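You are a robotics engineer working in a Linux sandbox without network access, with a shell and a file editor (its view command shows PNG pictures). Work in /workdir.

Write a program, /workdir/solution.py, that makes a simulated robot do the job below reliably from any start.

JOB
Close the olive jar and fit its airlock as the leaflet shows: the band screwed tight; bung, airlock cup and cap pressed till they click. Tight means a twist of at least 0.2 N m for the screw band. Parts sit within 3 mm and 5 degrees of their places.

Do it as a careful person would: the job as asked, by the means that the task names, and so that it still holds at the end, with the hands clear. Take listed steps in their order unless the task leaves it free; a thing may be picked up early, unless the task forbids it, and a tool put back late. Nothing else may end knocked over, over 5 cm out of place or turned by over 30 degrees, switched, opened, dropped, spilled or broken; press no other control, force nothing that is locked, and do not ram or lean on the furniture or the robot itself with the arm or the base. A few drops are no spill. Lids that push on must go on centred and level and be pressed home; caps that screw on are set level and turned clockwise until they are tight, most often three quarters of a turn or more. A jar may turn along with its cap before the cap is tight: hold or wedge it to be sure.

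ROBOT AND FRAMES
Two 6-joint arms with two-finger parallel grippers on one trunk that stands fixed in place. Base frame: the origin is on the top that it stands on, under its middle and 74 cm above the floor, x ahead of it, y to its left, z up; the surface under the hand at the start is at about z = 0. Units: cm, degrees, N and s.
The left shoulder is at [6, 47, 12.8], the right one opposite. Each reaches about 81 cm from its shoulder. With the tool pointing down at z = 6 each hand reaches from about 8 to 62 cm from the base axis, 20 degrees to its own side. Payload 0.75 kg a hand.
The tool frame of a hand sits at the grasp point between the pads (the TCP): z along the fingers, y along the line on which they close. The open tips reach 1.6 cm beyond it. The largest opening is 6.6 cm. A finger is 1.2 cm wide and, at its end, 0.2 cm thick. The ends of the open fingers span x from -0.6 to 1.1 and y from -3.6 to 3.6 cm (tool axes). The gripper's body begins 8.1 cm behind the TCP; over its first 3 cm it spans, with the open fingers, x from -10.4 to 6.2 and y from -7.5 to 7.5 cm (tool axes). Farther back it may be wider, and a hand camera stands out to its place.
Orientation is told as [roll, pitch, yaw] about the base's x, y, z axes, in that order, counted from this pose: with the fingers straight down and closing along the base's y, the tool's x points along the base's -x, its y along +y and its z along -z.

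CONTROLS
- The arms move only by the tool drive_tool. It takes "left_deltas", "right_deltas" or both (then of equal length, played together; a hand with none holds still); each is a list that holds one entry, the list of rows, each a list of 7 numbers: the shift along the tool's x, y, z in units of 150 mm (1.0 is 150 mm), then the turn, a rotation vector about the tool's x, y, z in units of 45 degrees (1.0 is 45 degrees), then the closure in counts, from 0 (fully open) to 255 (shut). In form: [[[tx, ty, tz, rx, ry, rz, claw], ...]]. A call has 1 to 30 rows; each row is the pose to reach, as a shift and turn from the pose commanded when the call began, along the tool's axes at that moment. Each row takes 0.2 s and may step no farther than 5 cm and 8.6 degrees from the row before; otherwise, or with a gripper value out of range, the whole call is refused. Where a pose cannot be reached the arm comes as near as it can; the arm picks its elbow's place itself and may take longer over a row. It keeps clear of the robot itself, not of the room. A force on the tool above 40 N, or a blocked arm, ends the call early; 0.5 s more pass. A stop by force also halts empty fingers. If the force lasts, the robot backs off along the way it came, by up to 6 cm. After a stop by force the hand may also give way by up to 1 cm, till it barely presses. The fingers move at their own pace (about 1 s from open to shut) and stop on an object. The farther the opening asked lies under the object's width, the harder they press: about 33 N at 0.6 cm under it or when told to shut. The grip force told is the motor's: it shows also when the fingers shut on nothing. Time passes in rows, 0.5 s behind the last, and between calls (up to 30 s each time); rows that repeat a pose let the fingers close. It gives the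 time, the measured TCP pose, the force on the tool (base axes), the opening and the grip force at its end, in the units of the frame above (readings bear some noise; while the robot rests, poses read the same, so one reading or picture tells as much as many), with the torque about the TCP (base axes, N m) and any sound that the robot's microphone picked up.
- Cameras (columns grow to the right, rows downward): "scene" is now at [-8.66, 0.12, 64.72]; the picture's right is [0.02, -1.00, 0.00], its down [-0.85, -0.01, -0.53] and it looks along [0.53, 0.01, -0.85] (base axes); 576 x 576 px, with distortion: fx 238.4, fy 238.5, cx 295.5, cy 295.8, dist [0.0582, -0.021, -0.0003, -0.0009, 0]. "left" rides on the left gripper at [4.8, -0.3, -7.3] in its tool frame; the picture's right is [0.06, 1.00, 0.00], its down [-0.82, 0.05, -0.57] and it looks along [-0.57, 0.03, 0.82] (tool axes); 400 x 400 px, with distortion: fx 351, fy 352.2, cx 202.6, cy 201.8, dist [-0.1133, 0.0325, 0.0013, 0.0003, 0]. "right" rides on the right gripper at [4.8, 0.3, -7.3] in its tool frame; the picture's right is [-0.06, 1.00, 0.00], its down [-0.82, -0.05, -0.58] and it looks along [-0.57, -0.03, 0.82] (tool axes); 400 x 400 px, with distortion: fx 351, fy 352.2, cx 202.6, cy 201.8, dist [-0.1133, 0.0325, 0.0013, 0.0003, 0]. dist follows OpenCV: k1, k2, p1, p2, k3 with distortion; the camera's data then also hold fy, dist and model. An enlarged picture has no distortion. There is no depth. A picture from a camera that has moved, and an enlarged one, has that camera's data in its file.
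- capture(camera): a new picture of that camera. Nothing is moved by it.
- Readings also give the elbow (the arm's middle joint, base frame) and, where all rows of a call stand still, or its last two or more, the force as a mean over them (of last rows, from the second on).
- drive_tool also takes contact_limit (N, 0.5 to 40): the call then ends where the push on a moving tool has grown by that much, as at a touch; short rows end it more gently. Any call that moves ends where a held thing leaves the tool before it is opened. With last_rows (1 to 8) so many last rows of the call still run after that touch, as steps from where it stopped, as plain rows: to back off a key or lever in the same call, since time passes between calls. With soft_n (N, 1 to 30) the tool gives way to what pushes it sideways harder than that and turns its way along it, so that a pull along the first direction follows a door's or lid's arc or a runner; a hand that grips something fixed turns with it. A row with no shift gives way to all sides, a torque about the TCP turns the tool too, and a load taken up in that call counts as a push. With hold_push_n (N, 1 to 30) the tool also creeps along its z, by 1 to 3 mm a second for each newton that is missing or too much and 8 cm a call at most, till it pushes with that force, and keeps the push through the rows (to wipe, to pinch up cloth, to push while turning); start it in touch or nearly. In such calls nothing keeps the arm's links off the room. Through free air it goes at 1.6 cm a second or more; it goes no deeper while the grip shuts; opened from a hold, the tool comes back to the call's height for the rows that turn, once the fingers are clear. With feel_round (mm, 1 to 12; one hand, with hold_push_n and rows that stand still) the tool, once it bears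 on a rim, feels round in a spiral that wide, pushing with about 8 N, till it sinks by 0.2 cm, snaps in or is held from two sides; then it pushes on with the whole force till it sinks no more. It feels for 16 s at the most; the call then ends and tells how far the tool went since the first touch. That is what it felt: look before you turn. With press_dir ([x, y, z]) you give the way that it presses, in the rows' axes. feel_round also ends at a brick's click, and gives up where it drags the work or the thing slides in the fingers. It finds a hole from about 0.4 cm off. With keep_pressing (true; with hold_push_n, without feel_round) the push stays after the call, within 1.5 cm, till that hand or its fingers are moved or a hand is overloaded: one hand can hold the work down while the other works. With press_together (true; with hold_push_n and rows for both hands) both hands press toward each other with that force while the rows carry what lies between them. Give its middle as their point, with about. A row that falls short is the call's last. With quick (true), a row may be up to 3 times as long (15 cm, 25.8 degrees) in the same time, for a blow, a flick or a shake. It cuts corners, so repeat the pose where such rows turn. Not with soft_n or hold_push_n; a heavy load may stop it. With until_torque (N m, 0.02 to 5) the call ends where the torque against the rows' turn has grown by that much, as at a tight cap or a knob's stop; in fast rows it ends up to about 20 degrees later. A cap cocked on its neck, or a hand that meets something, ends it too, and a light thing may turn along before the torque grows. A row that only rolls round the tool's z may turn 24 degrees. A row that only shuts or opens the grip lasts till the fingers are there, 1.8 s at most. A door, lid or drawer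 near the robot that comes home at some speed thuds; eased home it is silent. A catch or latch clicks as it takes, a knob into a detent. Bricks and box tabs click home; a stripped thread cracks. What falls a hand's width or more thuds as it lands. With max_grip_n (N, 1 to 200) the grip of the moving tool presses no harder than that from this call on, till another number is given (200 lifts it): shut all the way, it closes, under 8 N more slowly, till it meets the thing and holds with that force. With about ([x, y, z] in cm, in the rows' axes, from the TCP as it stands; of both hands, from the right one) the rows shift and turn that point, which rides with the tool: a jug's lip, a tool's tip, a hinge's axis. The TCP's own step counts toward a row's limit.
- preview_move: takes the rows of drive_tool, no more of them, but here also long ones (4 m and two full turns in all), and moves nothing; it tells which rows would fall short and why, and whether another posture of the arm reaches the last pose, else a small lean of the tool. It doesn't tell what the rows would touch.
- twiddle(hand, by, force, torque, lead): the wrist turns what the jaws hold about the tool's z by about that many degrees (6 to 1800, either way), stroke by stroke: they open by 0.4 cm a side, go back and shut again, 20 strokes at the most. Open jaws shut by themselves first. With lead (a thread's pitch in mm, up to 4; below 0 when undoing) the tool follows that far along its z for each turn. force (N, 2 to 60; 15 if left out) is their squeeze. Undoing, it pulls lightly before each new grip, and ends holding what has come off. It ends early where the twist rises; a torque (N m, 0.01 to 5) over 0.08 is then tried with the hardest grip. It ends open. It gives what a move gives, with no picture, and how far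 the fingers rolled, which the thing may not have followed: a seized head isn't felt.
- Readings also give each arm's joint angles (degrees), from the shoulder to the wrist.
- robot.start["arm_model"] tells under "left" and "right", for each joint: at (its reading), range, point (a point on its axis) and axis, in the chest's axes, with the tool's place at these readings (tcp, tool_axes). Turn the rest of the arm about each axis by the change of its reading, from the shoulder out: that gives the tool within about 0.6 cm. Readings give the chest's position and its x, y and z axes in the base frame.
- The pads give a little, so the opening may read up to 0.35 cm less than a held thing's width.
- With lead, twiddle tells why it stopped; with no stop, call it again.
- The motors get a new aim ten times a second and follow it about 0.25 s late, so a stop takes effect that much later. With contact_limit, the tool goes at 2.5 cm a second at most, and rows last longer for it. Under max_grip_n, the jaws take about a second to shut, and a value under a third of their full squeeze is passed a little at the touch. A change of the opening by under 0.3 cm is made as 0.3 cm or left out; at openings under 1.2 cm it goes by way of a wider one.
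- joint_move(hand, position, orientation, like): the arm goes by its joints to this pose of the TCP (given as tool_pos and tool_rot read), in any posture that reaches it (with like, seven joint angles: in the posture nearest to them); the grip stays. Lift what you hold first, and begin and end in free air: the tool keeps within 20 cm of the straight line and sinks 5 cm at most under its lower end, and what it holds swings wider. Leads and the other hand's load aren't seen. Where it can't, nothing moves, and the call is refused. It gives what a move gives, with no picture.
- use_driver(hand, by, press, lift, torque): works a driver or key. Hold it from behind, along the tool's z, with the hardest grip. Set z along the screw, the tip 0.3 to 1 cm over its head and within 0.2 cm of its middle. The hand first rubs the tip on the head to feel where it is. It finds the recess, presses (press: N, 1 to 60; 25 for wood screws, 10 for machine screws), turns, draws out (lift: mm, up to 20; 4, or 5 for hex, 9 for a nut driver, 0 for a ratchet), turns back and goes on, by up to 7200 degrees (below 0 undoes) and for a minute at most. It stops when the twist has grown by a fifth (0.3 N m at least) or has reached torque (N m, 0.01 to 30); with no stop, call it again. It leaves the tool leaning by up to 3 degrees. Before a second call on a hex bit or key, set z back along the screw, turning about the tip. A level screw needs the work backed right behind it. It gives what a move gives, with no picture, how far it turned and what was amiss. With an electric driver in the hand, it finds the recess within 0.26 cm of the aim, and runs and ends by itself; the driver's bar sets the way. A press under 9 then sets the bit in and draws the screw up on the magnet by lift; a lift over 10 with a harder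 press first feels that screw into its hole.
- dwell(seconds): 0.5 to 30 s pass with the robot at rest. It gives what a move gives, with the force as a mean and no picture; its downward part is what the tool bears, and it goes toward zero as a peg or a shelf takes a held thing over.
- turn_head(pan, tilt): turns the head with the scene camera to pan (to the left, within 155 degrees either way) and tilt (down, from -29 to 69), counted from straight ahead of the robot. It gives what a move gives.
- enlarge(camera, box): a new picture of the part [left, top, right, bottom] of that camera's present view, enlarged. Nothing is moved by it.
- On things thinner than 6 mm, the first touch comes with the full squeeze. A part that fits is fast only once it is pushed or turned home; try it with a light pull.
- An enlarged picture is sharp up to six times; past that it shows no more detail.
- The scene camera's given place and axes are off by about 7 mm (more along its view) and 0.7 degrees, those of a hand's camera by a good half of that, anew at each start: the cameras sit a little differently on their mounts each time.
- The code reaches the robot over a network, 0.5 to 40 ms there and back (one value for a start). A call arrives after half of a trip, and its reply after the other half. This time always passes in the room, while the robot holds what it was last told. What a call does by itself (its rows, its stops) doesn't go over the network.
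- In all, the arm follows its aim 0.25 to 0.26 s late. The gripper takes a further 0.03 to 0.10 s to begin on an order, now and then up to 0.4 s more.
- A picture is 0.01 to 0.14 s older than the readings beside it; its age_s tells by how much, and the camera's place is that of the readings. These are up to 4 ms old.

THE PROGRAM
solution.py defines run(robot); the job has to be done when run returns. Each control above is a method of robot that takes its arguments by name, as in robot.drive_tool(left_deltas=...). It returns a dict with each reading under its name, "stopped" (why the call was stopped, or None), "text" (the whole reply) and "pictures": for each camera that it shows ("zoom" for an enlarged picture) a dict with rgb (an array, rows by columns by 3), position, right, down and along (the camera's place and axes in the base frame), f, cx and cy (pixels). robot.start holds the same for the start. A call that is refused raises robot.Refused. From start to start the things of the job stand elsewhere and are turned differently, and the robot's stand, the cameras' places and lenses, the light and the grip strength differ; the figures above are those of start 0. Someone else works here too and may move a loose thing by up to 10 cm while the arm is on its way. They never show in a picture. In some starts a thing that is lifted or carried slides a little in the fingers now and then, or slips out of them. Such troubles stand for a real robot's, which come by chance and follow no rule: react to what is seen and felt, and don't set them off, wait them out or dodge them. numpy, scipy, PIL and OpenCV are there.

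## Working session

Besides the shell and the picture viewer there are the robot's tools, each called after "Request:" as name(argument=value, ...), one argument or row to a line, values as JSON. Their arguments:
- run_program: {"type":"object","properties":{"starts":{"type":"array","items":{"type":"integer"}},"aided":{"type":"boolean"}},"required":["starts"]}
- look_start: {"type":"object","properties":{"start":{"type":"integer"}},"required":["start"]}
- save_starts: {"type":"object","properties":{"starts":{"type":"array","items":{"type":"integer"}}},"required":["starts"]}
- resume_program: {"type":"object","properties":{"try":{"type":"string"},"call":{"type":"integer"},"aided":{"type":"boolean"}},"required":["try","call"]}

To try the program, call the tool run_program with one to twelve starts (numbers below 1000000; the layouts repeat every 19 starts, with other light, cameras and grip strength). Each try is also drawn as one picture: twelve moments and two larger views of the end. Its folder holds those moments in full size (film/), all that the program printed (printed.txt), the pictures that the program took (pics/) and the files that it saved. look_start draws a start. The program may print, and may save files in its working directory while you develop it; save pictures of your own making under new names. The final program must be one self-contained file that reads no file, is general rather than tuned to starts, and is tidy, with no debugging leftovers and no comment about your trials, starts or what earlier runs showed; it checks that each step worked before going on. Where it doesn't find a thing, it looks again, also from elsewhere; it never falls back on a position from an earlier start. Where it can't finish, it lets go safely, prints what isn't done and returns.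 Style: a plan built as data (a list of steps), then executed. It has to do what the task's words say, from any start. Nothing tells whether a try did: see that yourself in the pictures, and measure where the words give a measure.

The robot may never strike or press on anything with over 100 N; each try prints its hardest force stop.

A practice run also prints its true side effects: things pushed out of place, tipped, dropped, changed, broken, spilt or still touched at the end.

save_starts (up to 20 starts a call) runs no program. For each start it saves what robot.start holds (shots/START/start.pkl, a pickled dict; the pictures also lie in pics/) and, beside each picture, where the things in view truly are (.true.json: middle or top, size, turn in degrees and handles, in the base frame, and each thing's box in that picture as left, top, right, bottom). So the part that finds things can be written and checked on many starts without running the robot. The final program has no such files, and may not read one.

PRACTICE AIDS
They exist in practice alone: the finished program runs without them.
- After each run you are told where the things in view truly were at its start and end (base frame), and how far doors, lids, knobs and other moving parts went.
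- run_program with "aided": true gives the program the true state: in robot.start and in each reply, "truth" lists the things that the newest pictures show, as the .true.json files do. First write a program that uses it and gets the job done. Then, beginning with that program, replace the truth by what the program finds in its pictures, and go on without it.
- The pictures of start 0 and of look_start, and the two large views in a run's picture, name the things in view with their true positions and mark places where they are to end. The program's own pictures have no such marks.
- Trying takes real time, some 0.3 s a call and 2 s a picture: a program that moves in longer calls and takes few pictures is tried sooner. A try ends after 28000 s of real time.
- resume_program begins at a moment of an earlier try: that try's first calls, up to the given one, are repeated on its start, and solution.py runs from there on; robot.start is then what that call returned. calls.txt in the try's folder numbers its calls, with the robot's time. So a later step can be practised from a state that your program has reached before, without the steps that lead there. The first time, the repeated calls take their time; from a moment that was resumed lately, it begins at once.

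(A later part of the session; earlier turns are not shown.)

```bash
cd /workdir; cat src/f_room.py src/g_plan.py
```

```text
# ---------------------------------------------------------------- the room

def block(*spans):
    """Points that fill a box."""
    lines = [np.linspace(low, high, int((high - low) / 3.0) + 2) for low, high in spans]
    return np.stack(np.meshgrid(*lines), -1).reshape(-1, 3)


GRIPPER_BODY = np.vstack([block((-3.5, 3.5), (-7.5, 7.5), (-13.5, -8.1)), block((-10.4, -4), (-2.5, 2.5), (-13, -8.1)),
                          block((3, 6.4), (-1.6, 1.6), (-11, -6.5)), block((-3, 3), (-3.5, 3.5), (-23, -15))])
SAFE = 2.2


class Room:
    """What stands on the table; obstacles are upright columns, as rows of x, y, radius and top."""

    def __init__(self, hands):
        self.things, self.fixtures, self.stack_top = {}, np.zeros((0, 4)), 16.5
        self.robot = np.array([(0, 0, 6, 3), (0, 0, 2.8, 70)]
                              + [(*hand.shoulder[:2], *size) for hand in hands for size in ((10, 2), (5.5, 18))])

    def on_table(self, point, radius):
        """Whether a thing of that radius can stand there."""
        apart = np.linalg.norm(self.robot[:, :2] - point[:2], axis=1) - self.robot[:, 2]
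        return bool(apart.min() > radius and -8.0 < point[0] < 62.0 and abs(point[1]) < 58.0)

    def columns(self, without):
        rows = []
        for name, body in self.things.items():
            if name in without:
                continue
            if name == "jar":
                rows += [(*body.pos[:2], *size) for size in ((5.75, 12.5), (4.6, 14.2), (3.0, self.stack_top))]
            else:
                low, high = body.span
                top = np.ptp(body.hull()[:, 2]) if body.loose else body.hull()[:, 2].max()
                rows += [(*body.at(z)[:2], body.radius, top) for z in (low + 0.5, (low + high) / 2, high - 0.5)]
        return np.vstack([self.robot, self.fixtures, np.reshape(rows, (-1, 4))])

    def gaps(self, points, without=()):
        """The distance from each point to the nearest obstacle."""
        columns = self.columns(without)
        aside = np.linalg.norm(points[:, None, :2] - columns[:, :2], axis=2) - columns[:, 2]
        above = points[:, 2:] - columns[:, 3]
        return np.where((aside > 0) & (above > 0), np.hypot(aside, above), np.maximum(aside, above)).min(1)

    def clearance(self, hand, pose, opening=FULL_OPENING, touched=(), load=None, sag=0.0, margin=0.0):
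        """How freely the arm stands at a pose, SAFE being just enough; the fingers may touch some things."""
        q = hand.inverse(*pose)
        if q is None:
            return -np.inf
        elbow, wrist = hand.chain(q)[:2]
        pose = (pose[0] - sag * UP, pose[1])
        body = pose[0] + GRIPPER_BODY @ pose[1].T
        fingers = Fingers(*pose, opening)
        ends = [fingers.corner(side, x, 1, back) for side in (1, -1) for x in (1, -1) for back in (0, 1.5, 3, 5, 7)]
        if load is not None:
            ends += list(pose[0] + load.hull() @ pose[1].T)
        things = min(self.gaps(body).min(), self.gaps(np.array(ends), touched).min() + 1.5,
                     self.gaps(np.linspace(elbow, wrist, 8)).min() - 3.5)
        return min(things - margin, 2 * body[:, 2].min() - 0.6)

    def route(self, hand, goal):
        """A free way for the hand: up, over by its joints, if need be drawn in to its shoulder, and down."""
        def freedom(poses, sag=0.0):
            return min(self.clearance(hand, pose, hand.opening, load=hand.load, sag=sag) for pose in poses)

        best, most = None, -np.inf
        for drawn, level in product((0.0, 7.0), (10.0, 16.0, 22.0, 27.0, 32.0, 37.0)):
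            ends = [hand.reaching(pos + max(level - pos[2], 0.0) * UP, axes) for pos, axes in (hand.pose, goal)]
            via = [(pos + drawn * unit(flat(hand.shoulder - pos)), axes) for pos, axes in ends]
            stops = [hand.inverse(*pose) for pose in (ends[0], *via, ends[1])]
            if any(q is None for q in stops):
                continue
            joints = [q for a, b in zip(stops, stops[1:]) for q in np.linspace(a, b, int(np.abs(b - a).max() / 1.5) + 2)]
            over = [ends[0], *thinned([hand.forward(q) for q in joints]), ends[1]]
            up, down = line(hand.pose, ends[0], 3.0), line(ends[1], goal, 3.0)
            free = min(freedom(over, 3.5), freedom(up[len(up) > 1:] + down))
            if free > most + 0.1 * drawn:
                best, most = up + over + down, free
            if most > SAFE - 0.5:
                break
        if most < 0.0:
            raise Trouble(f"there is no free way for the {hand.side} arm")
        return best


def thinned(poses):
    """As few of the poses as the robot's longest step allows."""
    kept = [poses[0]]
    for pose, following in zip(poses[1:], poses[2:]):
        if np.linalg.norm(following[0] - kept[-1][0]) > 4.2 or np.linalg.norm(turn_vector(following[1] @ kept[-1][1].T)) > 8:
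            kept.append(pose)
    return kept[1:] + poses[-1:]



# ---------------------------------------------------------------- the plan

@dataclass(frozen=True)
class Part:
    """How a part is held and where it belongs."""
    name: str
    seat: float                 # height of its foot above the jar's when it is home
    entry: float                # the same where it first meets what lies below
    sits_on: tuple              # what the camera aims by; it goes into or over the last of them
    pinch: float                # where the pads take it, above its foot
    width: float                # how wide it is there
    upset: tuple                # pinch and width when it has fallen over
    force: float                # the grip
    push: float = 0.0           # the push with which it is set in
    short: float = 0.0          # how far above its seat the hand stops
    proud: float = 0.4          # how high it may still stand when it is let go
    play: float = 0.4           # how far off the axis it may be then
    askew: float = 8.0          # how far from upright it may be once it is let go
    release: float = 1.0        # how far the fingers open to let it go
    tips: float = 0.0           # the opening with which the finger tips press on its top
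    aside: float = 0.0          # the pinch's distance from its axis
    bite: float = 0.4           # how far the finger tips pass the pinch
    past: tuple = (0.5, 3.3, 11.0)      # where in the tool's frame the camera sees the jar's top past it
    look: tuple = (1.6, 0.0)            # how far above its entry and how far back it waits for a close look
    pitches: tuple = (15, 20, 25, 30, 10, 5, 0)     # angles between its axis and the tool, the best first

    def suiting(self, body):
        """The hold for the way the body lies."""
        return replace(self, pinch=self.upset[0], width=self.upset[1], force=8.0) if body.upset else self

    def pose(self, body, axes, clear=0.0):
        """The TCP's pose for holding the body, raised by clear."""
        pinch = body.at(self.pinch) + self.aside * axes[:, 1]
        return pinch - (FINGER_TIP - self.bite) * axes[:, 2] + clear * UP, axes


PARTS = {part.name: part for part in (
    Part("weight", 13.08, 16.5, ("jar",), 1.9, 1.8, (0.45, 4.2), 30.0,
         proud=0.6, play=0.2, askew=5.0, release=0.6, pitches=(5, 10, 15, 0, 20)),
    Part("seal", 15.9, 16.5, ("jar",), 0.75, 0.7, (0.2, 0.7), 8.0,
         push=6.0, proud=1.0, play=0.45, askew=12.0, release=0.8, tips=4.2, aside=2.24),
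    Part("lid", 16.1, 16.7, ("seal",), 1.65, 2.58, (0.69, 5.2), 30.0,
         push=4.0, play=0.3, tips=2.0),
    Part("band", 15.27, 16.9, ("seal", "lid"), 0.85, 6.0, (0.45, 6.0), 30.0,
         short=0.65, proud=1.05, play=0.3, askew=5.0, past=(-3.0, 0.0, 6.5),
         pitches=(5, 0, 10, -10, -15, -20, 15, 20, 25)),
    Part("bung", 17.1, 18.3, ("band", "lid"), 1.9, 2.8, (1.7, 2.8), 8.0,
         short=0.3, proud=0.8, askew=12.0, tips=1.7),
    Part("cup", 17.9, 19.7, ("bung",), 2.45, 3.6, (2.6, 3.6), 15.0,
         short=0.1, proud=1.2, release=1.5, tips=3.15, bite=0.8, past=(-1.0, 4.5, 11.0), look=(0.6, 2.0),
         pitches=(55, 60)),
    Part("float", 20.35, 24.9, ("bung", "cup"), 3.1, 2.2, (2.0, 2.2), 8.0,
         short=2.15, proud=2.8, play=0.13, askew=5.0, release=0.4),
    Part("cap", 23.98, 24.9, ("bung", "cup"), 0.8, 4.18, (0.3, 4.18), 8.0,
         push=3.0, proud=0.7, tips=2.5),
)}

PLAN = [
    ("put", "weight"),
    ("put", "seal"), ("flatten", "seal"),
    ("put", "lid"), ("flatten", "lid"),
    ("put", "band"), ("screw", "band"),
    ("put", "bung"), ("click", "bung"),
    ("put", "cup"), ("click", "cup"),
    ("put", "float"),
    ("put", "cap"), ("click", "cap"),
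]
```

```bash
cd /workdir; sed -n 1,420p src/h_job.py
```

```text
# ---------------------------------------------------------------- the job

IN_VIEW = np.array([-1.0, 0.0, 7.5])    # where in the tool's frame an empty hand has what it looks at
TILTS = range(-40, 51, 5)               # how far the tool can lean just above the table
HOVER = 0.45                            # how far above its entry a part is brought into line
PLACE_LIMIT = 0.29                      # how far from its place a part may end
STROKE, SCREW_PUSH, SCREW_TORQUE, THREAD = 100.0, 10.0, 0.28, 450.0
TROUBLES = 24


def backed(pose, distance):
    """The pose drawn back along the line of sight of the hand's camera."""
    return pose[0] - distance * pose[1] @ (-0.57, 0.0, 0.82), pose[1]


def resting(body, slant):
    """The body set on the table at a slant, under where it is."""
    laid = Body(body.parts, SHAPES[body.name].foot_height(slant) * UP, slanted(slant, bearing(body.axis)))
    return laid.moved(flat(body.middle - laid.middle))


class Job:
    def __init__(self, robot):
        self.link = Link(robot)
        self.hands = self.link.hands
        self.room = Room(self.hands)
        self.placed, self.hold = [], None
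        self.clicks, self.turned = 0, 0.0
        self.sightings = {}             # where each hand last saw the jar, for their readings differ

    @property
    def jar(self):
        return self.room.things["jar"]

    def seat(self, part):
        return Body(((part.name, 0.0),), self.jar.at(part.seat))

    def stack(self, *names):
        return Body(tuple((name, PARTS[name].seat if name in PARTS else 0.0) for name in names), self.jar.pos)

    def nearest(self, point):
        return sorted(self.hands, key=lambda hand: np.linalg.norm(hand.shoulder - point))

    # -- choosing hands and grasps

    def grasp(self, hand, part, body, pitch, rise=5.0, margin=0.0):
        """The best tool axes for holding the part at a pitch where the body is, or None."""
        best, most = None, -np.inf
        first = bearing(body.axis if sideways(body.axis) > 0.02 else body.pos - hand.shoulder)
        for azimuth in first + np.arange(0, 360, 180 if sideways(body.axis) > 0.4 else 15):
            axes = body.frame() @ tool_axes(azimuth, pitch)
            poses = [part.pose(body, axes, clear) for clear in (0.0, rise / 2, rise)]
            if any(hand.inverse(*pose, spare=2.0 + 1.5 * margin) is None for pose in poses[::-2]):
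                continue
            joints = hand.inverse(*poses[0])
            opening, touched = min(part.width + 2.2, FULL_OPENING), (part.name, None if body.loose else "jar")
            free = min(self.room.clearance(hand, pose, opening, touched, margin=margin) for pose in poses)
            merit = min(free, 4.0) - 0.005 * abs(joints[5]) - 0.02 * abs(joints[3])
            if free > SAFE and merit > most:
                best, most = axes, merit
        return best

    def ways_to_seat(self, part):
        """Hands, pitches and tool axes with which the part can be set in its place, the best first."""
        for pitch in part.pitches:
            for hand in self.nearest(self.jar.pos):
                axes = self.grasp(hand, part, self.seat(part), pitch, part.entry - part.seat + 2.0)
                if axes is not None:
                    yield hand, pitch, axes

    def free_spots(self, body, slant):
        """Ways to set the body on the table at a slant, clear of everything, the roomiest first."""
        grid = np.array([(x, y, 0.0) for x in range(10, 47, 5) for y in range(-35, 36, 5)])
        gaps = self.room.gaps(grid, [body.name])
        merit = np.minimum(gaps, 13.0) - 0.04 * np.linalg.norm(grid - body.middle, axis=1)
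        for spot in grid[[i for i in np.argsort(-merit) if gaps[i] > 7.0]]:
            for azimuth in range(0, 360, 30 if slant else 360):
                yield resting(replace(body, axis=slanted(90.0, azimuth)), slant).moved_to(spot)

    def way_down(self, part, body, holders, takers=()):
        """How one of the holders, as (hand, pitch), can set the body down: as nearly as usual as may be, and where
        one of the takers can grasp it."""
        usual = SHAPES[part.name].rests[0]
        for slant in range(usual, 181, 5):
            able = [(hand, pitch) for hand, pitch in holders
                    if any(TILTS[0] <= (pitch + side * slant + 180) % 360 - 180 <= TILTS[-1] for side in (1, -1))]
            for spot in self.free_spots(body, slant) if able else ():
                if not takers or any(self.grasp(hand, part, spot, pitch, margin=1.0) is not None for hand, pitch in takers):
                    for hand, pitch in able[:8]:
                        axes = self.grasp(hand, part, spot, pitch)
                        if axes is not None:
                            return hand, pitch, spot, axes
            if able and takers:
                break
        raise Trouble(f"no hand can bring the {part.name} to a better place")

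    def way_to_relay(self, part, body):
        """How to bring a part nearer to being seated: right way up, or within reach of a hand that can."""
        pitches = dict.fromkeys((tilt + side * round(body.slant) + 180) % 360 - 180
                                for tilt in sorted(TILTS, key=abs) for side in (1, -1))
        grasps = {(hand, pitch): self.grasp(hand, part, body, pitch) for pitch in pitches for hand in self.hands}
        holders = [holder for holder, axes in grasps.items() if axes is not None]
        takers = [] if body.upset else [way[:2] for way in islice(self.ways_to_seat(part), 6)]
        hand, pitch, spot, axes = self.way_down(part, body, holders, takers)
        return hand, grasps[hand, pitch], spot, axes

    def way_to_screw(self, part):
        """The hand and the tool axes at the start of a stroke, tilted as little as may be."""
        seat = self.seat(part).moved(part.short * UP)
        for tilt in range(0, 45, 2):
            for hand in self.nearest(seat.pos):
                ends = [tool_axes(bearing(seat.pos - hand.shoulder) + side * STROKE / 2, tilt) for side in (1, -1)]
                poses = [part.pose(seat, axes, clear) for axes in ends for clear in (0.0, 3.0)]
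                if all(hand.inverse(*pose, spare=0.8) is not None
                       and self.room.clearance(hand, pose, touched=["jar"]) > SAFE for pose in poses):
                    return hand, ends[0]
        raise Trouble(f"no hand can turn the {part.name}")

    # -- getting about

    def travel(self, hand, goal):
        for other in self.hands:
            if other is not hand:
                self.park(other)
        high = hand.reaching(goal[0] + 2.0 * UP, goal[1])
        hand.play(self.room.route(hand, high) + line(high, (goal[0], high[1]), 0.8))

    def park(self, hand):
        if not hand.parked:
            hand.play(self.room.route(hand, hand.home))

    # -- looking

    def head_charts(self, places):
        """Charts of the whole table and of the parts of it round the places."""
        whole = View(self.link.picture("scene"))
        whole.white = table_white(whole)
        boxes = [frame_round(whole.project([(x, y, 0.0)]), whole.size, 200) for x, y in places]
        return [Chart(whole)] + [Chart(View(self.link.picture("scene", box), whole.white)) for box in boxes]

    def hand_charts(self, places):
        """Charts of the table round the places, one after the other, as a hand sees it from high above."""
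        for place in (np.array([x, y, 0.0]) for x, y in places):
            hand = self.nearest(place)[0]
            way = flat(place - hand.shoulder)
            out = np.clip(sideways(way) - 2.0, 22.0, 42.0)
            tilt = np.degrees(np.arctan2(sideways(way) - out + 5.0, 35.0)) - 23.0
            self.travel(hand, (flat(hand.shoulder) + out * unit(way) + 30.0 * UP, tool_axes(bearing(way), tilt)))
            yield Chart(hand.view())

    def survey(self):
        """Chart the table from the head: the jar, the things in the way and the parts that lie loose."""
        for hand in self.hands:
            self.park(hand)
        whole, *near = self.head_charts([(24.0, y) for y in (0.0, 28.0, -28.0)])
        known = [flat(self.jar.pos)] if self.room.things else []
        for charts in chain([[whole, *near]], ([chart] for chart in self.hand_charts([(25, 0), (40, 10), (40, -10)]))):
            jars = [jar for chart in charts for jar in chart.jars(known) if self.room.on_table(jar.pos, 6.0)]
            if jars:
                break
        else:
            raise Trouble("the jar is not to be seen")
        jar = max(jars, key=lambda body: body.support)
        self.sightings = {hand: pos for hand, pos in self.sightings.items() if sideways(pos - jar.pos) < 2.5}
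        holders = [column for chart in near for column in chart.holder() if self.room.on_table(column, 2.0)]
        self.room.fixtures = np.reshape(whole.leaflet() + holders, (-1, 4))
        loose = [body for chart in near for body in chart.parts(PARTS, jar, self.room.stack_top)]
        self.room.things = {"jar": jar, **sorted_out(loose)}

    def find(self, name):
        """Where the part lies; if that is not known, the head looks to the table's ends and the hands all over it."""
        def charts():
            yield from self.head_charts([(x, y) for x in (6.0, 48.0) for y in (30.0, -30.0)])[1:]
            yield from self.hand_charts([1.4 * self.jar.pos[:2]] + [(x, y) for x in (12, 42) for y in (12, -12, 40, -40)])

        for chart in charts() if name not in self.room.things else ():
            seen = chart.parts([n for n in PARTS if n not in self.placed], self.jar, self.room.stack_top)
            self.room.things = {**sorted_out(seen), **self.room.things}
            if name in self.room.things:
                break
        if name not in self.room.things:
            raise Trouble(f"the {name} is nowhere to be seen")
        return self.room.things[name]

    @staticmethod
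    def sight(hand, body, reach, lean):
        """Measure a body near where it is expected, and what the hand holds, in one picture; gives body and view."""
        points = [spread(body.hull(), 0.8 * reach + 0.2)] + ([spread(hand.held.hull(), 0.5)] if hand.load else [])
        view = hand.view(np.vstack(points))
        held = [hand.refit_load(view)] if hand.load else []
        return fit(view, body, reach, min(0.6 * reach, 1.0), lean, held), view

    def sight_jar(self, hand, stack, reach, lean, least=0.5):
        """Measure the jar's place by what is stacked on it, and the tool's lean by its axis."""
        self.jar.pos = self.sightings[hand] = hand.level(confirmed(self.sight(hand, stack, reach, lean)[0], least)).pos
        return replace(stack, pos=self.jar.pos)

    def hover(self, hand, body, pose_over, within):
        """Look and move until the hand waits at its pose over the body; gives the body as last seen."""
        for reach in (1.2, 0.6, 0.6, 0.6):
            hand.settle(*pose_over(body), within / 2)
            body = confirmed(self.sight(hand, body, reach, 1.0)[0])
            if sideways(pose_over(body)[0] - hand.pos) < within:
                break
        return body

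    def gauge(self, hand, part):
        """The part as it is on the jar, how far that is from its seat and how far from upright.

        What it sits on is measured in the same picture, if that shows well."""
        body, stack = hand.held or self.seat(part), self.stack(*part.sits_on)
        view = hand.view(np.vstack([spread(body.hull(), 0.8 if hand.load else 1.5), spread(stack.hull(), 0.5)]))
        if hand.load:
            body = hand.refit_load(view, [stack])
        else:
            raised = body.moved((part.entry - part.seat) * UP)
            guesses = [body, raised] + [raised.moved(0.0, turn(20.0 * heading(a))) for a in range(0, 360, 90)]
            body = best_fit(view, guesses, 0.8, 12.0, [stack])
            body.support *= fill(view, body, [stack]) > 0.4
        seen = fit(view, stack, 0.5, 0.3, 0.5, [body])
        if seen.support > 0.7 and fill(view, seen, [body]) > 0.7:
            stack = seen
        return body, body.pos - stack.at(part.seat), angle(body.axis, stack.axis)

    def come_over(self, part):
        """Have an empty hand look down on a part's place on the jar from close by."""
        height = part.seat + SHAPES[part.name].height
        hand = min(self.hands, key=lambda h: np.linalg.norm(h.pos - self.jar.at(height)))
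        if hand.axes[2, 2] < -0.8 and np.linalg.norm(hand.pos - self.jar.at(height)) < 10.0:
            hand.stroke(*hand.pose)
            return hand
        hand = self.nearest(self.jar.pos)[0]
        self.jar.pos, height = self.sightings.get(hand, self.jar.pos), max(height, self.room.stack_top)
        axes = hand.reaching(self.jar.at(height + 7.0), tool_axes(bearing(self.jar.pos - hand.shoulder), 15.0))[1]
        self.travel(hand, hand.reaching(self.jar.at(height), axes, IN_VIEW))
        whole = self.sight_jar(hand, self.stack(*part.sits_on, part.name), 2.5, 0.05, 0.25)
        hand.settle(whole.at(height + 4.0), axes, 0.3)
        self.sight_jar(hand, whole, 0.8, 0.05, 0.25)
        return hand

    def in_place(self, part):
        """Whether the part is where it belongs; if it lies askew on the jar, the room is told so."""
        body, miss, slant = self.gauge(self.come_over(part), part)
        if body.support > 0.5:
            if miss[2] < part.proud and sideways(miss) < max(part.play, PLACE_LIMIT) and slant < part.askew:
                return True
            self.room.things[part.name] = body
        return False

    # -- handling a part

    def take(self, hand, part, axes):
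        """Pick the part up and give it as it lay; gives None if it lies otherwise than was thought."""
        body = self.room.things[part.name]
        rise = body.hull()[:, 2].max() - body.at(part.pinch)[2] + part.bite + 0.7
        hand.claw = 255.0 * max(1 - (part.width + 2.2) / FULL_OPENING, 0.0)
        looks = [hand.reaching(body.at(part.pinch), axes, share * IN_VIEW + (rise - 1.5) * UP) for share in (1, 0.7, 0.4)]
        self.travel(hand, max(looks, key=lambda pose: min(self.room.clearance(hand, pose), SAFE)))
        usual = body.loose and not body.upset
        for reach, lean in ((3.0, 4.0), (1.0, 1.0), (0.6, 0.5), (0.6, 0.5), (0.6, 0.5)):
            before, body = body, self.sight(hand, body, reach, lean if usual else 5.0)[0]
            if body.support < 0.7 and before.loose and reach > 2:
                seen = sorted_out(Chart(hand.view()).parts([part.name], self.jar, self.room.stack_top))
                self.room.things[part.name] = seen[part.name] if seen else confirmed(body, 0.7)
                return None
            body = hand.level(confirmed(body)) if usual else confirmed(body)
            if sideways(body.axis) > 0.5:
                axes = turn((bearing(body.axis) - bearing(before.axis)) * UP) @ axes
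            self.room.things[part.name] = body
            goal = part.pose(body, axes)[0]
            if reach < 2 and sideways(goal - hand.pos) < 0.13 and np.linalg.norm(turn_vector(axes @ hand.axes.T)) < 2:
                break
            hand.stroke(*part.pose(body, axes, rise))
        hand.shift(goal + 0.15 * UP - hand.pos, 0.6)
        hand.held, self.hold = body, part
        hand.grip(0.0, part.force)
        del self.room.things[part.name]
        hand.shift(5.0 * UP)
        hand.refit_load(hand.view(spread(hand.held.hull(), 0.9)))
        return body

    @staticmethod
    def carrying(hand, body, axes, clear=0.0):
        """The pose near the given axes that brings the held part to where the body is, raised by clear."""
        axes = turn(swing(axes @ hand.load.axis, body.axis)) @ axes
        return body.pos - axes @ hand.load.pos + clear * UP, axes

    def set_down(self, hand, part, spot, axes):
        """Put the held part on the table; a flat one that comes down on its edge is drawn along until it lies."""
        pos, axes = self.carrying(hand, spot, axes)
        self.travel(hand, (pos + 4.0 * UP, axes))
        hand.settle(pos + 1.5 * UP, axes, 0.5)
        shape, way = SHAPES[part.name], [(pos - 0.8 * UP, axes)]
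        if shape.radius > 0.75 * shape.height and 20.0 < spot.slant < 115.0:
            back = -heading(bearing(spot.axis))
            sink = shape.foot_height(spot.slant) + part.pinch * (spot.axis[2] - 1.0) - 0.3
            way = [(pos + 0.7 * UP, axes), (pos + 2.5 * back - 0.7 * UP, axes),
                   (pos + 4.0 * back - sink * UP, turn(swing(axes[:, 2], -UP) / 2) @ axes)]
        for pose in way:
            for _ in range(2):
                if not hand.play(line(hand.pose, pose, 0.3), contact_limit=8.0)["stopped"] or hand.pos[2] < pos[2] + 0.7:
                    break
        self.room.things[part.name] = resting(hand.held, spot.slant)
        hand.let_go(2.2)
        hand.shift(6.0 * UP)

    def fetch(self, part):
        """Take the part with a grasp that can seat it, by way of other places if need be; gives hand and axes."""
        for _ in range(7):
            body = self.find(part.name)
            ways = [] if body.upset else self.ways_to_seat(part)
            ways = ((hand, self.grasp(hand, part, body, pitch), axes) for hand, pitch, axes in ways)
            hand, axes, seat_axes = next((way for way in ways if way[1] is not None), (None, None, None))
            if hand:
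                if self.take(hand, part, axes):
                    return hand, seat_axes
                continue
            hold = part.suiting(body)
            hand, axes, spot, spot_axes = self.way_to_relay(hold, body)
            if lay := self.take(hand, hold, axes):
                table = lay.loose * (lay.pos[2] - resting(lay, lay.slant).pos[2])
                self.set_down(hand, hold, spot.moved(table * UP), spot_axes)
                if body.upset:
                    self.survey()
        raise Trouble(f"no grasp can seat the {part.name}")

    def approach(self, hand, part, axes):
        """Bring the held part near the jar, to where the camera sees the jar's top past it."""
        self.jar.pos = self.sightings.get(hand, self.jar.pos)
        x, y, z = part.past
        for at in ((x, y, z), (x, -y, z + 1.0), (x + 1.0, y / 2 + 2.0, z - 2.0), (x + 1.0, -y / 2 - 2.0, z - 2.0)):
            pose = hand.reaching(self.jar.at(self.room.stack_top), axes, at)
            if self.room.clearance(hand, pose, hand.opening, load=hand.load) > SAFE:
                self.travel(hand, pose)
                seen = self.sight(hand, self.stack(*part.sits_on), 3.0, 1.5)[0]
                if seen.support > 0.55:
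                    self.jar.pos = hand.level(seen).pos
                    return
        raise Trouble(f"the place of the {part.name} is not to be seen")

    def align(self, hand, part, axes, bias):
        """Bring the held part into line just above its entry, less a bias; gives how far it is above its seat."""
        stack = self.stack(*part.sits_on)
        hand.settle(*backed(self.carrying(hand, stack, axes, part.entry + part.look[0]), part.look[1]), 0.2)
        stack, view = self.sight(hand, stack, 1.0, 1.5)
        mate = refine(view, replace(confirmed(stack), parts=stack.parts[-1:]), 0.05,
                      [hand.held, replace(stack, parts=stack.parts[:-1])][:len(stack.parts)], (0.3, 0.3, 0.01))
        offset = np.clip(flat(mate.pos - stack.pos), -0.15, 0.15) - bias
        stack = hand.level(stack)
        for within in np.linspace(0.07, 0.16, 7):
            hand.settle(*self.carrying(hand, stack.moved(offset), axes, part.entry + HOVER), 0.05)
            stack = self.sight_jar(hand, stack, 0.4, 0.1, 0.4)
            miss = hand.held.pos - stack.at(part.seat) - offset
            if sideways(miss) < within:
                break
        return miss[2]

    def insert(self, part):
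        """Fetch a part, lower it into its place and let go of it; where it catches on a rim it is lifted again."""
        hand, axes = self.fetch(part)
        self.approach(hand, part, axes)
        grasp, bias = hand.load, np.zeros(3)
        for _ in range(5):
            hand.bear_down(self.align(hand, part, axes, bias) - part.short, part.push)
            miss = self.gauge(hand, part)[1]
            hand.ease()
            if miss[2] < part.proud and sideways(miss) < part.play:
                hand.let_go(part.release)
                self.room.stack_top = max(self.room.stack_top, part.seat + SHAPES[part.name].height)
                hand.shift((self.jar.at(self.room.stack_top)[2] + 1.5 - hand.fingers().middle[2]) * UP, 0.8)
                return
            bias += 0.7 * flat(miss) * (miss[2] < part.proud)
            hand.shift((part.entry + 1.5 - part.seat - miss[2]) * UP, 0.8)
            if angle(grasp.axis, hand.load.axis) > 20.0 or (hand.load.pos - grasp.pos) @ grasp.axis > 0.7:
                break
        raise Trouble(f"the {part.name} does not go into its place")

    def press(self, part, forces, done):
        """Press on the top of a part with the finger tips, harder each time, until it is done."""
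        hand, body = self.come_over(part), self.seat(part)
        axes, height = hand.axes, SHAPES[part.name].height

        def pose_over(target, clear=1.5):
            return target.at(height) + clear * UP - FINGER_TIP * axes[:, 2], axes

        for force in forces:
            if done(hand):
                return
            hand.grip(part.tips)
            body = self.hover(hand, body, pose_over, 0.15)
            hand.bear_down(hand.pos[2] - pose_over(body, -0.2)[0][2], force)
            hand.ease()
            hand.shift(2.0 * UP, 0.8)
            hand.stroke(*pose_over(body, 2.5))
        if not done(hand):
            raise Trouble(f"the {part.name} does not go home")

    # -- the steps of the plan

    def put(self, part):
        """Set a part in its place, unless it is there."""
        if part.name in self.room.things or not self.in_place(part):
            self.turned = 0.0
            self.insert(part)
            if not self.in_place(part):
                raise Trouble(f"the {part.name} does not lie in its place")
        self.placed.append(part.name)
        self.room.stack_top = max(self.room.stack_top, part.seat + SHAPES[part.name].height)

    def flatten(self, part):
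        """Press a part down until it lies flat on its seat."""
        def lies_flat(hand):
            body, miss, slant = self.gauge(hand, part)
            return confirmed(body) and miss[2] < 0.25 and slant < 3.0

        self.press(part, (12.0, 16.0, 20.0, 20.0), lies_flat)

    def click(self, part):
```

```bash
cd /workdir; sed -n 421,900p src/h_job.py
```

```text
        """Press a part until its click is heard."""
        if self.link.clicks == self.clicks:
            self.press(part, (8.0, 12.0, 16.0, 20.0, 23.0, 26.0), lambda hand: self.link.clicks > self.clicks)
        self.clicks = self.link.clicks

    def screw(self, part):
        """Turn the band clockwise, stroke by stroke, pressing the jar on the table so that it stays put.

        It is tight when it has gone down its thread and a fresh stroke meets the torque at once."""
        hand, axes = self.way_to_screw(part)
        self.jar.pos = self.sightings.get(hand, self.jar.pos)
        body = self.seat(part).moved(part.short * UP)
        hand.claw = 0.0
        self.travel(hand, hand.reaching(body.middle, axes, IN_VIEW))
        body = hand.level(confirmed(self.sight(hand, body, 2.5, 3.0)[0]))
        for _ in range(10):
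            hand.play(line(hand.pose, part.pose(body, axes, 3.0), 3.0))
            body = self.hover(hand, body, lambda band: part.pose(band, axes, 2.2), 0.15)
            hand.bear_down(hand.pos[2] - part.pose(body, axes)[0][2])
            hand.grip(0.0)
            hand.bear_down(0.0, SCREW_PUSH)
            went, stopped = hand.twist(body.at(part.pinch), STROKE, SCREW_TORQUE)
            self.turned += went
            hand.ease()
            hand.grip(FULL_OPENING)
            hand.shift(3.0 * UP, 0.8)
            if stopped and went < 20.0 and self.turned > THREAD:
                return
        raise Trouble(f"the {part.name} does not get tight")

    # -- running the plan

    def clear_up(self):
        """Get the hands clear and empty, and chart the table anew."""
        for hand in self.hands:
            if not hand.parked and self.room.things:
                hand.ease()
                if not hand.load:
                    hand.let_go(0.6)
                hand.shift(4.0 * UP)
            if hand.load:
                pitch = round(np.degrees(np.arctan2(-hand.load.axis[0], -hand.load.axis[2])))
                self.set_down(hand, self.hold, *self.way_down(self.hold, hand.held, [(hand, pitch)])[2:])
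        self.survey()
        for hand in self.hands:
            if not hand.calibrated:
                hand.calibrate()

    def first_undone(self, plan, step):
        """The step to go on with: an earlier one if a part has come off the jar."""
        for number, name in enumerate(self.placed):
            if name in self.room.things:
                del self.placed[number:]
                self.room.stack_top = max([16.5] + [PARTS[n].seat + SHAPES[n].height for n in self.placed])
                return plan.index(("put", name))
        return step

    def execute(self, plan):
        """Work through the steps, starting afresh after each trouble; gives those that are not done."""
        step = 0
        for _ in range(TROUBLES):
            try:
                self.clear_up()
                step = self.first_undone(plan, step)
                while step < len(plan):
                    action, name = plan[step]
                    getattr(self, action)(PARTS[name])
                    step += 1
                break
            except Trouble as trouble:
                print(f"{' '.join(plan[step])}: {trouble}")
        for _ in range(3):
            try:
                self.clear_up() if step < len(plan) else [self.park(hand) for hand in self.hands]
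                break
            except Trouble as trouble:
                print(f"clearing up: {trouble}")
        return plan[step:]


def run(robot):
    left = Job(robot).execute(PLAN)
    print("not done: " + ", ".join(" ".join(step) for step in left) if left else "done")
```

```bash
cd /workdir/dev; cat mk.sh full.py dbg.py x_bung.py ed.py env.py sh.py sim.py; ls . ../runs
```

```text
#!/bin/bash
cd /workdir; cat src/[a-y]_*.py dev/dbg.py "${@/#/dev/}" > solution.py; python3 -m py_compile solution.py
_run=run
def run(robot):
    try: _run(robot)
    except Exception: pr(traceback.format_exc()); print(traceback.format_exc()[-300:])
    finally: dump()

import pickle, sys, time, traceback
np.set_printoptions(precision=2, suppress=True, linewidth=160)
LOG=open('log.txt','w'); SAVED=[]; CTX={'tag':'','link':None,'n':0}
def pr(*a): print(f"[{CTX['n']} {CTX['link'].state['t'] if CTX['link'] else 0:.0f}]",*a,file=LOG,flush=True)
KEY={'olive jar':'jar','stoneware weight':'weight','rubber seal':'seal','lid with a hole':'lid','airlock float':'float','screw band':'band','rubber bung':'bung','airlock cup':'cup','airlock cap':'cap','airlock holder':'holder','leaflet':'leaflet'}
def plain(v): return dict(vars(v)) if hasattr(v,'pos') else [plain(x) for x in v] if isinstance(v,(list,tuple)) and v and hasattr(v[0],'pos') else v
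def keep(tag,view,**kw): SAVED.append(dict(tag=tag,n=CTX['n'],view=dict(vars(view)),**{k:plain(v) for k,v in kw.items()}))
def dump(): pickle.dump(SAVED,open('saved.pkl','wb'))
def show(h,tag=''):
    s=h.link.state
    pr(tag,'p',h.pos,'F',h.reading('contact_force'),s.get(h.side+'_mean force'),'M',h.reading('moment'),'w',h.opening,h.reading('grasp_force'))
_fit=fit
def fit(view,model,reach,depth,lean,others=()):
    out=_fit(view,model,reach,depth,lean,others); name='+'.join(n for n,_ in model.parts) if hasattr(model,'parts') else 'fingers'
    keep(name,view,guess=model,body=out,others=list(others),args=(reach,depth,lean))
    pr(f'  fit#{len(SAVED)-1}',name,'moved',out.middle-model.middle,'turn',swing(model.axis,out.axis) if hasattr(model,'parts') else '','at',out.pos,f'sup {out.support:.2f}', f'fill {fill(view,out,others):.2f}' if hasattr(model,'parts') else '', f'rel {others[0].pos-out.at(others[0].pos[2]-out.pos[2])}' if others else '')
    return out
_call=Link.call
def call(self,name,**a):
    CTX['link']=self; CTX['n']+=1
    r=_call(self,name,**a)
    if r.get('stopped'): pr('STOP',r['stopped'])
    if name not in('capture','enlarge'):
        lines=[l for l in r['text'].split('\n') if not l.startswith(('left_','right_','t:','chest','head','stopped in')) and l.strip() and 'joints allow' not in l]
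        if lines: pr('TEXT',' | '.join(lines)[:400])
    if 'truth' in r and name in('capture','enlarge'):
        T={KEY[t['name']]:t for t in r['truth']}; CTX.setdefault('T',{}).update(T); J=CTX['T'].get('jar')
        if J:
            near=[f"{k} {np.array(t['centre'])-flat(J['centre'])} tilt {t['tilt']}"+(f" yaw {t['yaw']}" if k=='band' else '') for k,t in T.items() if t['centre'][2]>10 and k!='leaflet']
            if 'jar' in T and T['jar']['centre']+[T['jar']['yaw'],T['jar']['tilt']]!=CTX.get('J'): CTX['J']=T['jar']['centre']+[T['jar']['yaw'],T['jar']['tilt']]; near.append(f"JAR {CTX['J']}")
            near=[x for x in near if x not in CTX.get('near',[])]; CTX['near']=CTX.get('near',[])[-12:]+near
            if near: pr('   TRUE','; '.join(near))
    return r
Link.call=call
def traced(cls,*names):
    for n in names:
        def wrap_(f,n=n):
            def g(self,*a,**k):
                pr(n,*[x.side if isinstance(x,Hand) else x.name if isinstance(x,Part) else x for x in a if isinstance(x,(str,int,float,Hand,Part))])
                return f(self,*a,**k)
            return g
        if hasattr(cls,n): setattr(cls,n,wrap_(getattr(cls,n)))
traced(Job,'take','align','way_to_relay','put','screw','press','in_place','clear_up','set_down','approach','come_over')
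_gauge=Job.gauge
def gauge(self,h,n):
    x,m,b=_gauge(self,h,n); pr('GAUGE',n.name,'held' if h.load else 'free',m,f'slant {b:.1f} sup {x.support:.2f} w {h.opening}'); return x,m,b
Job.gauge=gauge
_bear=Hand.bear_down
def bear(self,depth,force=0.0):
    p=self.pos; r=_bear(self,depth,force); pr(f'bear {depth:.2f} {force} went',self.pos-p,'F',self.reading('contact_force')); return r
Hand.bear_down=bear
_play=Hand.play
def play(self,poses,**o):
    r=_play(self,poses,**o)
    if 'until_torque' in o: show(self,f'STROKE q6 {self.joints[5]}')
    return r
Hand.play=play
_survey=Job.survey
def survey(self):
    _survey(self); pr('SURVEY',' '.join(f"{n}{b.middle[:2]}s{b.slant:.0f}:{b.support:.2f}" for n,b in self.room.things.items()),'fix',len(self.room.fixtures))
Job.survey=survey
_init=Trouble.__init__
def tinit(self,*a): Exception.__init__(self,*a); pr('TROUBLE',*a)
Trouble.__init__=tinit
_parts=Chart.parts; _jars=Chart.jars
def quiet(f):
    def g(self,*a):
        global fit
        loud=fit; fit=_fit
        if f is _parts: keep('chart',self.view)
        try: return f(self,*a)
        finally: fit=loud
    return g
Chart.parts=quiet(_parts); Chart.jars=quiet(_jars)

def from_truth(job,things):
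    T={KEY[t['name']]:t for t in things}; cols=[]
    for n,t in T.items():
        c=np.array(t['centre'],float)
        if n=='leaflet':
            for a in np.arange(-21,21.1,3):
                for b in np.arange(-9,9.1,3): cols.append((*(c+a*heading(t['yaw'])+b*heading(t['yaw']+90))[:2],2,26.5*(1-abs(b)/9.65)))
        elif n=='holder': cols+=[(c[0],c[1]+d,3.4,2.2) for d in(-1.5,1.5)]
        elif n=='cup' and t['tilt']>45: ax=heading(t['yaw']+CUPSIGN); job.room.things[n]=Body(((n,0.),),c-3.5*ax,ax)
        else: job.room.things[n]=Body(((n,0.),),flat(c))
    job.room.fixtures=np.array(cols)
CUPSIGN=-90
def resumed(robot):
    if 'arm_model' not in robot.start:
        robot.start['arm_model']={'left':{'point':[0,[6,47,0]]},'right':{'point':[0,[6,-47,0]]}}
    if len(robot.start.get('pictures',()))<3:
        robot.start['pictures']={s:robot.capture(camera=s)['pictures'][s] for s in('left','right','scene')}
    return robot
def midjob(robot,upto):
    job=Job(robot); names=list(PARTS); job.placed=names[:names.index(upto)]
    job.room.stack_top=max([16.5]+[PARTS[n].seat+SHAPES[n].height for n in job.placed])
    T={KEY[t['name']]:t for t in robot.capture(camera='scene')['truth']}
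    for h in job.hands:
        if not h.parked: h.grip(6.6); h.shift(4*UP)
    job.room.things={'jar':Body((('jar',0.),),flat(T['jar']['centre']))}
    job.survey()
    for h in job.hands: h.grip(6.6); h.calibrate()
    return job
def experiment(f):
    def run(robot):
        try: f(resumed(robot))
        except Exception: pr(traceback.format_exc()); print(traceback.format_exc()[-400:])
        finally: dump()
    return run
@experiment
def run(robot):
    job=midjob(robot,'bung')
    part=PARTS['bung']=replace(PARTS['bung'],force=30.)
    hand,axes=job.fetch(part); job.approach(hand,part,axes)
    pr('SQUASH',np.linalg.eigvalsh(hand.load.squash))
    for k,a in enumerate((0,90,180,270,45,225)):
        h=job.align(hand,part,axes,0.17*heading(a))
        pr('SQUASH',np.linalg.eigvalsh(hand.load.squash))
        hand.bear_down(h-1.35)
        r=job.link.call("drive_tool",**{hand.side+"_deltas":[[[0,0,0,0,0,0,hand.claw]]*2]},hold_push_n=5.,feel_round=3.,press_dir=(-UP@hand.axes).tolist()); show(hand,'FELT')
        job.gauge(hand,part)
        hand.shift(2.5*UP,.8)
def sub(p,*pairs):
    p='/workdir/'+p; s=open(p).read()
    for a,b in zip(pairs[::2],pairs[1::2]):
        assert a in s,(p,a); s=s.replace(a,b)
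    open(p,'w').write(s)
import glob,pickle,json,sys,time
for f in sorted(glob.glob('/workdir/src/[a-y]_*.py')): exec(compile(open(f).read(),f,'exec'),globals())
from mont import mont
np.set_printoptions(precision=2, suppress=True, linewidth=160)
def rpy2R(r): return Rotation.from_euler('xyz',r,degrees=True).as_matrix()@np.diag([-1.,1,-1])
def draw(view,models,im=None,k=1,others=()):
    im=view.rgb.copy() if im is None else im
    if k!=1: im=cv2.resize(im,None,fx=k,fy=k,interpolation=cv2.INTER_CUBIC)
    for m in models:
        e=m.edges(view,[o for o in others if o is not m])
        for p,s in zip(view.project(e.points),np.abs(e.side).max(0) if len(e.points) else []):
            cv2.circle(im,tuple(np.int32(((p+.5)*k-.5)*16)),12,(0,255,255) if s else (255,0,255),-1,cv2.LINE_AA,4)
    return im
def crop(view,body,im,k=1,m=1.25):
    px=view.project(body.hull()); c=((px.min(0)+px.max(0))/2+.5)*k; s=int((px.max(0)-px.min(0)).max()*m*k)
    return cv2.getRectSubPix(im,(s,s),tuple(float(x) for x in c))
KEY={'olive jar':'jar','stoneware weight':'weight','rubber seal':'seal','lid with a hole':'lid','airlock float':'float','screw band':'band','rubber bung':'bung','airlock cup':'cup','airlock cap':'cap','airlock holder':'holder','leaflet':'leaflet'}
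def truth(s): return {KEY[t['name']]:t for t in json.load(open(f'/workdir/shots/{s%19}/pics/000_scene.true.json'))['things']}
def last(n=-1): return sorted(glob.glob('/workdir/runs/*'))[n]
def load(d=None):
    out=pickle.load(open((d or last())+'/saved.pkl','rb'))
    for s in out:
        v=View.__new__(View); v.__dict__.update(s['view']); s['view']=v
        for k,b in s.items():
            if isinstance(b,dict) and 'parts' in b: s[k]=Body(**b)
            elif k=='others': s[k]=[Body(**o) for o in b]
            elif isinstance(b,dict) and 'opening' in b: s[k]=Fingers(**b)
    return out
def wrap(d): return (np.asarray(d)+180.)%360.-180.
"""sh.py [s=400] [-r] RUN_START:n,n,n ... : show fits"""
from env import *
a=sys.argv[1:]; raw='-r' in a; guess='-g' in a; a=[x for x in a if x[0]!='-']; size=400
if a[0].startswith('s='): size=int(a.pop(0)[2:])
ims=[];lab=[]
for x in a:
    d,ns=x.split(':'); r,st=d.split('_'); S=load(f'/workdir/runs/{int(r):03d}_start{st}')
    for i in map(int,ns.split(',')):
        s=S[i]; v=s['view']; ms=([s['guess' if guess else 'body']] if 'body' in s else [])+s.get('others',[])
        k=2 if size>450 else 1
        ims.append(v.rgb if raw else draw(v,ms,k=k,others=s.get('others',[]))); lab.append(f"{d}:{i} {s['tag']} {ms[0].support if ms else 0:.2f}")
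mont(ims,min(len(ims),1600//size),size,labels=lab)
"""offline kinematic dry run of the planners on all layouts"""
from feas import *
import traceback
TW=Hand.twist
def fake(job):
    st=job.link.state
    def play(h,poses,**o):
        p,a=poses[-1]; prev=h.pose
        for pp,aa in poses:
            if h.inverse(pp,aa) is None: job.notes.append(f'noIK@{job.now}'); break
        st[h.side+'_tool_pos']=p; st[h.side+'_tool_rot']=Rotation.from_matrix(a@TOOL_DOWN).as_euler('xyz',degrees=True); q=h.inverse(p,a)
        if q is not None: st[h.side+'_joint angles']=np.insert(q,2,0)
        st[h.side+'_grip_width']=job.hold.width if h.load and h.claw>250 else 6.6*(1-h.claw/255); job.link.clicks+=1
        return {'stopped':None}
    Hand.play=play; Hand.view=lambda h,p=None:None; Hand.calibrate=lambda h:0
    globals()['fit']=lambda v,m,*a:replace(m,support=1.0); globals()['fill']=lambda *a:1; globals()['refine']=lambda v,m,*a:m
    tw=TW
    def twist(h,*a):
        w,_=tw(h,*a); return (w,False) if job.turned<546 else (5,True)
    Hand.twist=twist
    import env,feas; env.fit=fit; env.fill=fill; env.refine=refine
def one(s,flip=None):
    job=mk(s); job.notes=[]; job.now=''; fake(job); t0=time.time(); job.survey=lambda:[job.park(h) for h in job.hands]
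    take=job.take
    def t(h,part,axes): job.notes.append(f"{h.side[0].upper()}{part.name}{angle(-UP,axes[:,2]):.0f}"); return take(h,part,axes)
    job.take=t
    route=job.room.route
    def r(h,goal):
        P=route(h,goal); c=min(job.room.clearance(h,p,h.opening,load=h.load) for p in P[1:])
        if c<1.5: job.notes.append(f'tight{c:.1f}@{job.now}')
        return P
    job.room.route=r; job.survey()
    for a,n in PLAN:
        job.now=a+' '+n
        try: getattr(job,a)(PARTS[n])
        except Trouble as e: job.notes.append(f'!!{job.now}: {e}'); break
        except Exception: job.notes.append(traceback.format_exc()); break
    return f"{s} {time.time()-t0:.0f}s "+' '.join(dict.fromkeys(job.notes))
if __name__=='__main__':
    with mp.Pool(2) as p:
        for r in p.imap(one,list(map(int,sys.argv[1:])) or range(19)): print(r,flush=True)
.:
dbg.py
dbgroute.py
e1.py
e10.py
e2.py
e3.py
e4.py
e5.py
e6.py
e7.py
e8.py
e9.py
ed.py
env.py
feas.py
full.py
lib0.py
mk.sh
mont.py
prof.py
sh.py
sim.py
sq.py
t1.py
t10.py
t11.py
t12.py
t13.py
t14.py
t15.py
t16.py
t17.py
t18.py
t19.py
t2.py
t20.py
t21.py
t3.py
t4.py
t5.py
t6.py
t7.py
t8.py
t9.py
x_bung.py

../runs:
002_start8
003_start8
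004_start8
005_start8
007_start8
008_start8
009_start8
010_start8
011_start8
012_start8
013_start8
014_start8
015_start8
016_start8
017_start8
018_start8
019_start8
020_start8
021_start0
021_start1
021_start10
021_start11
021_start2
021_start3
021_start4
021_start5
021_start6
021_start7
021_start8
021_start9
022_start0
022_start1
022_start2
022_start5
022_start7
022_start8
023_start0
023_start10
023_start11
023_start3
023_start6
023_start7
024_start0
024_start10
024_start12
024_start14
024_start6
024_start7
025_start6
026_start6
027_start6
```

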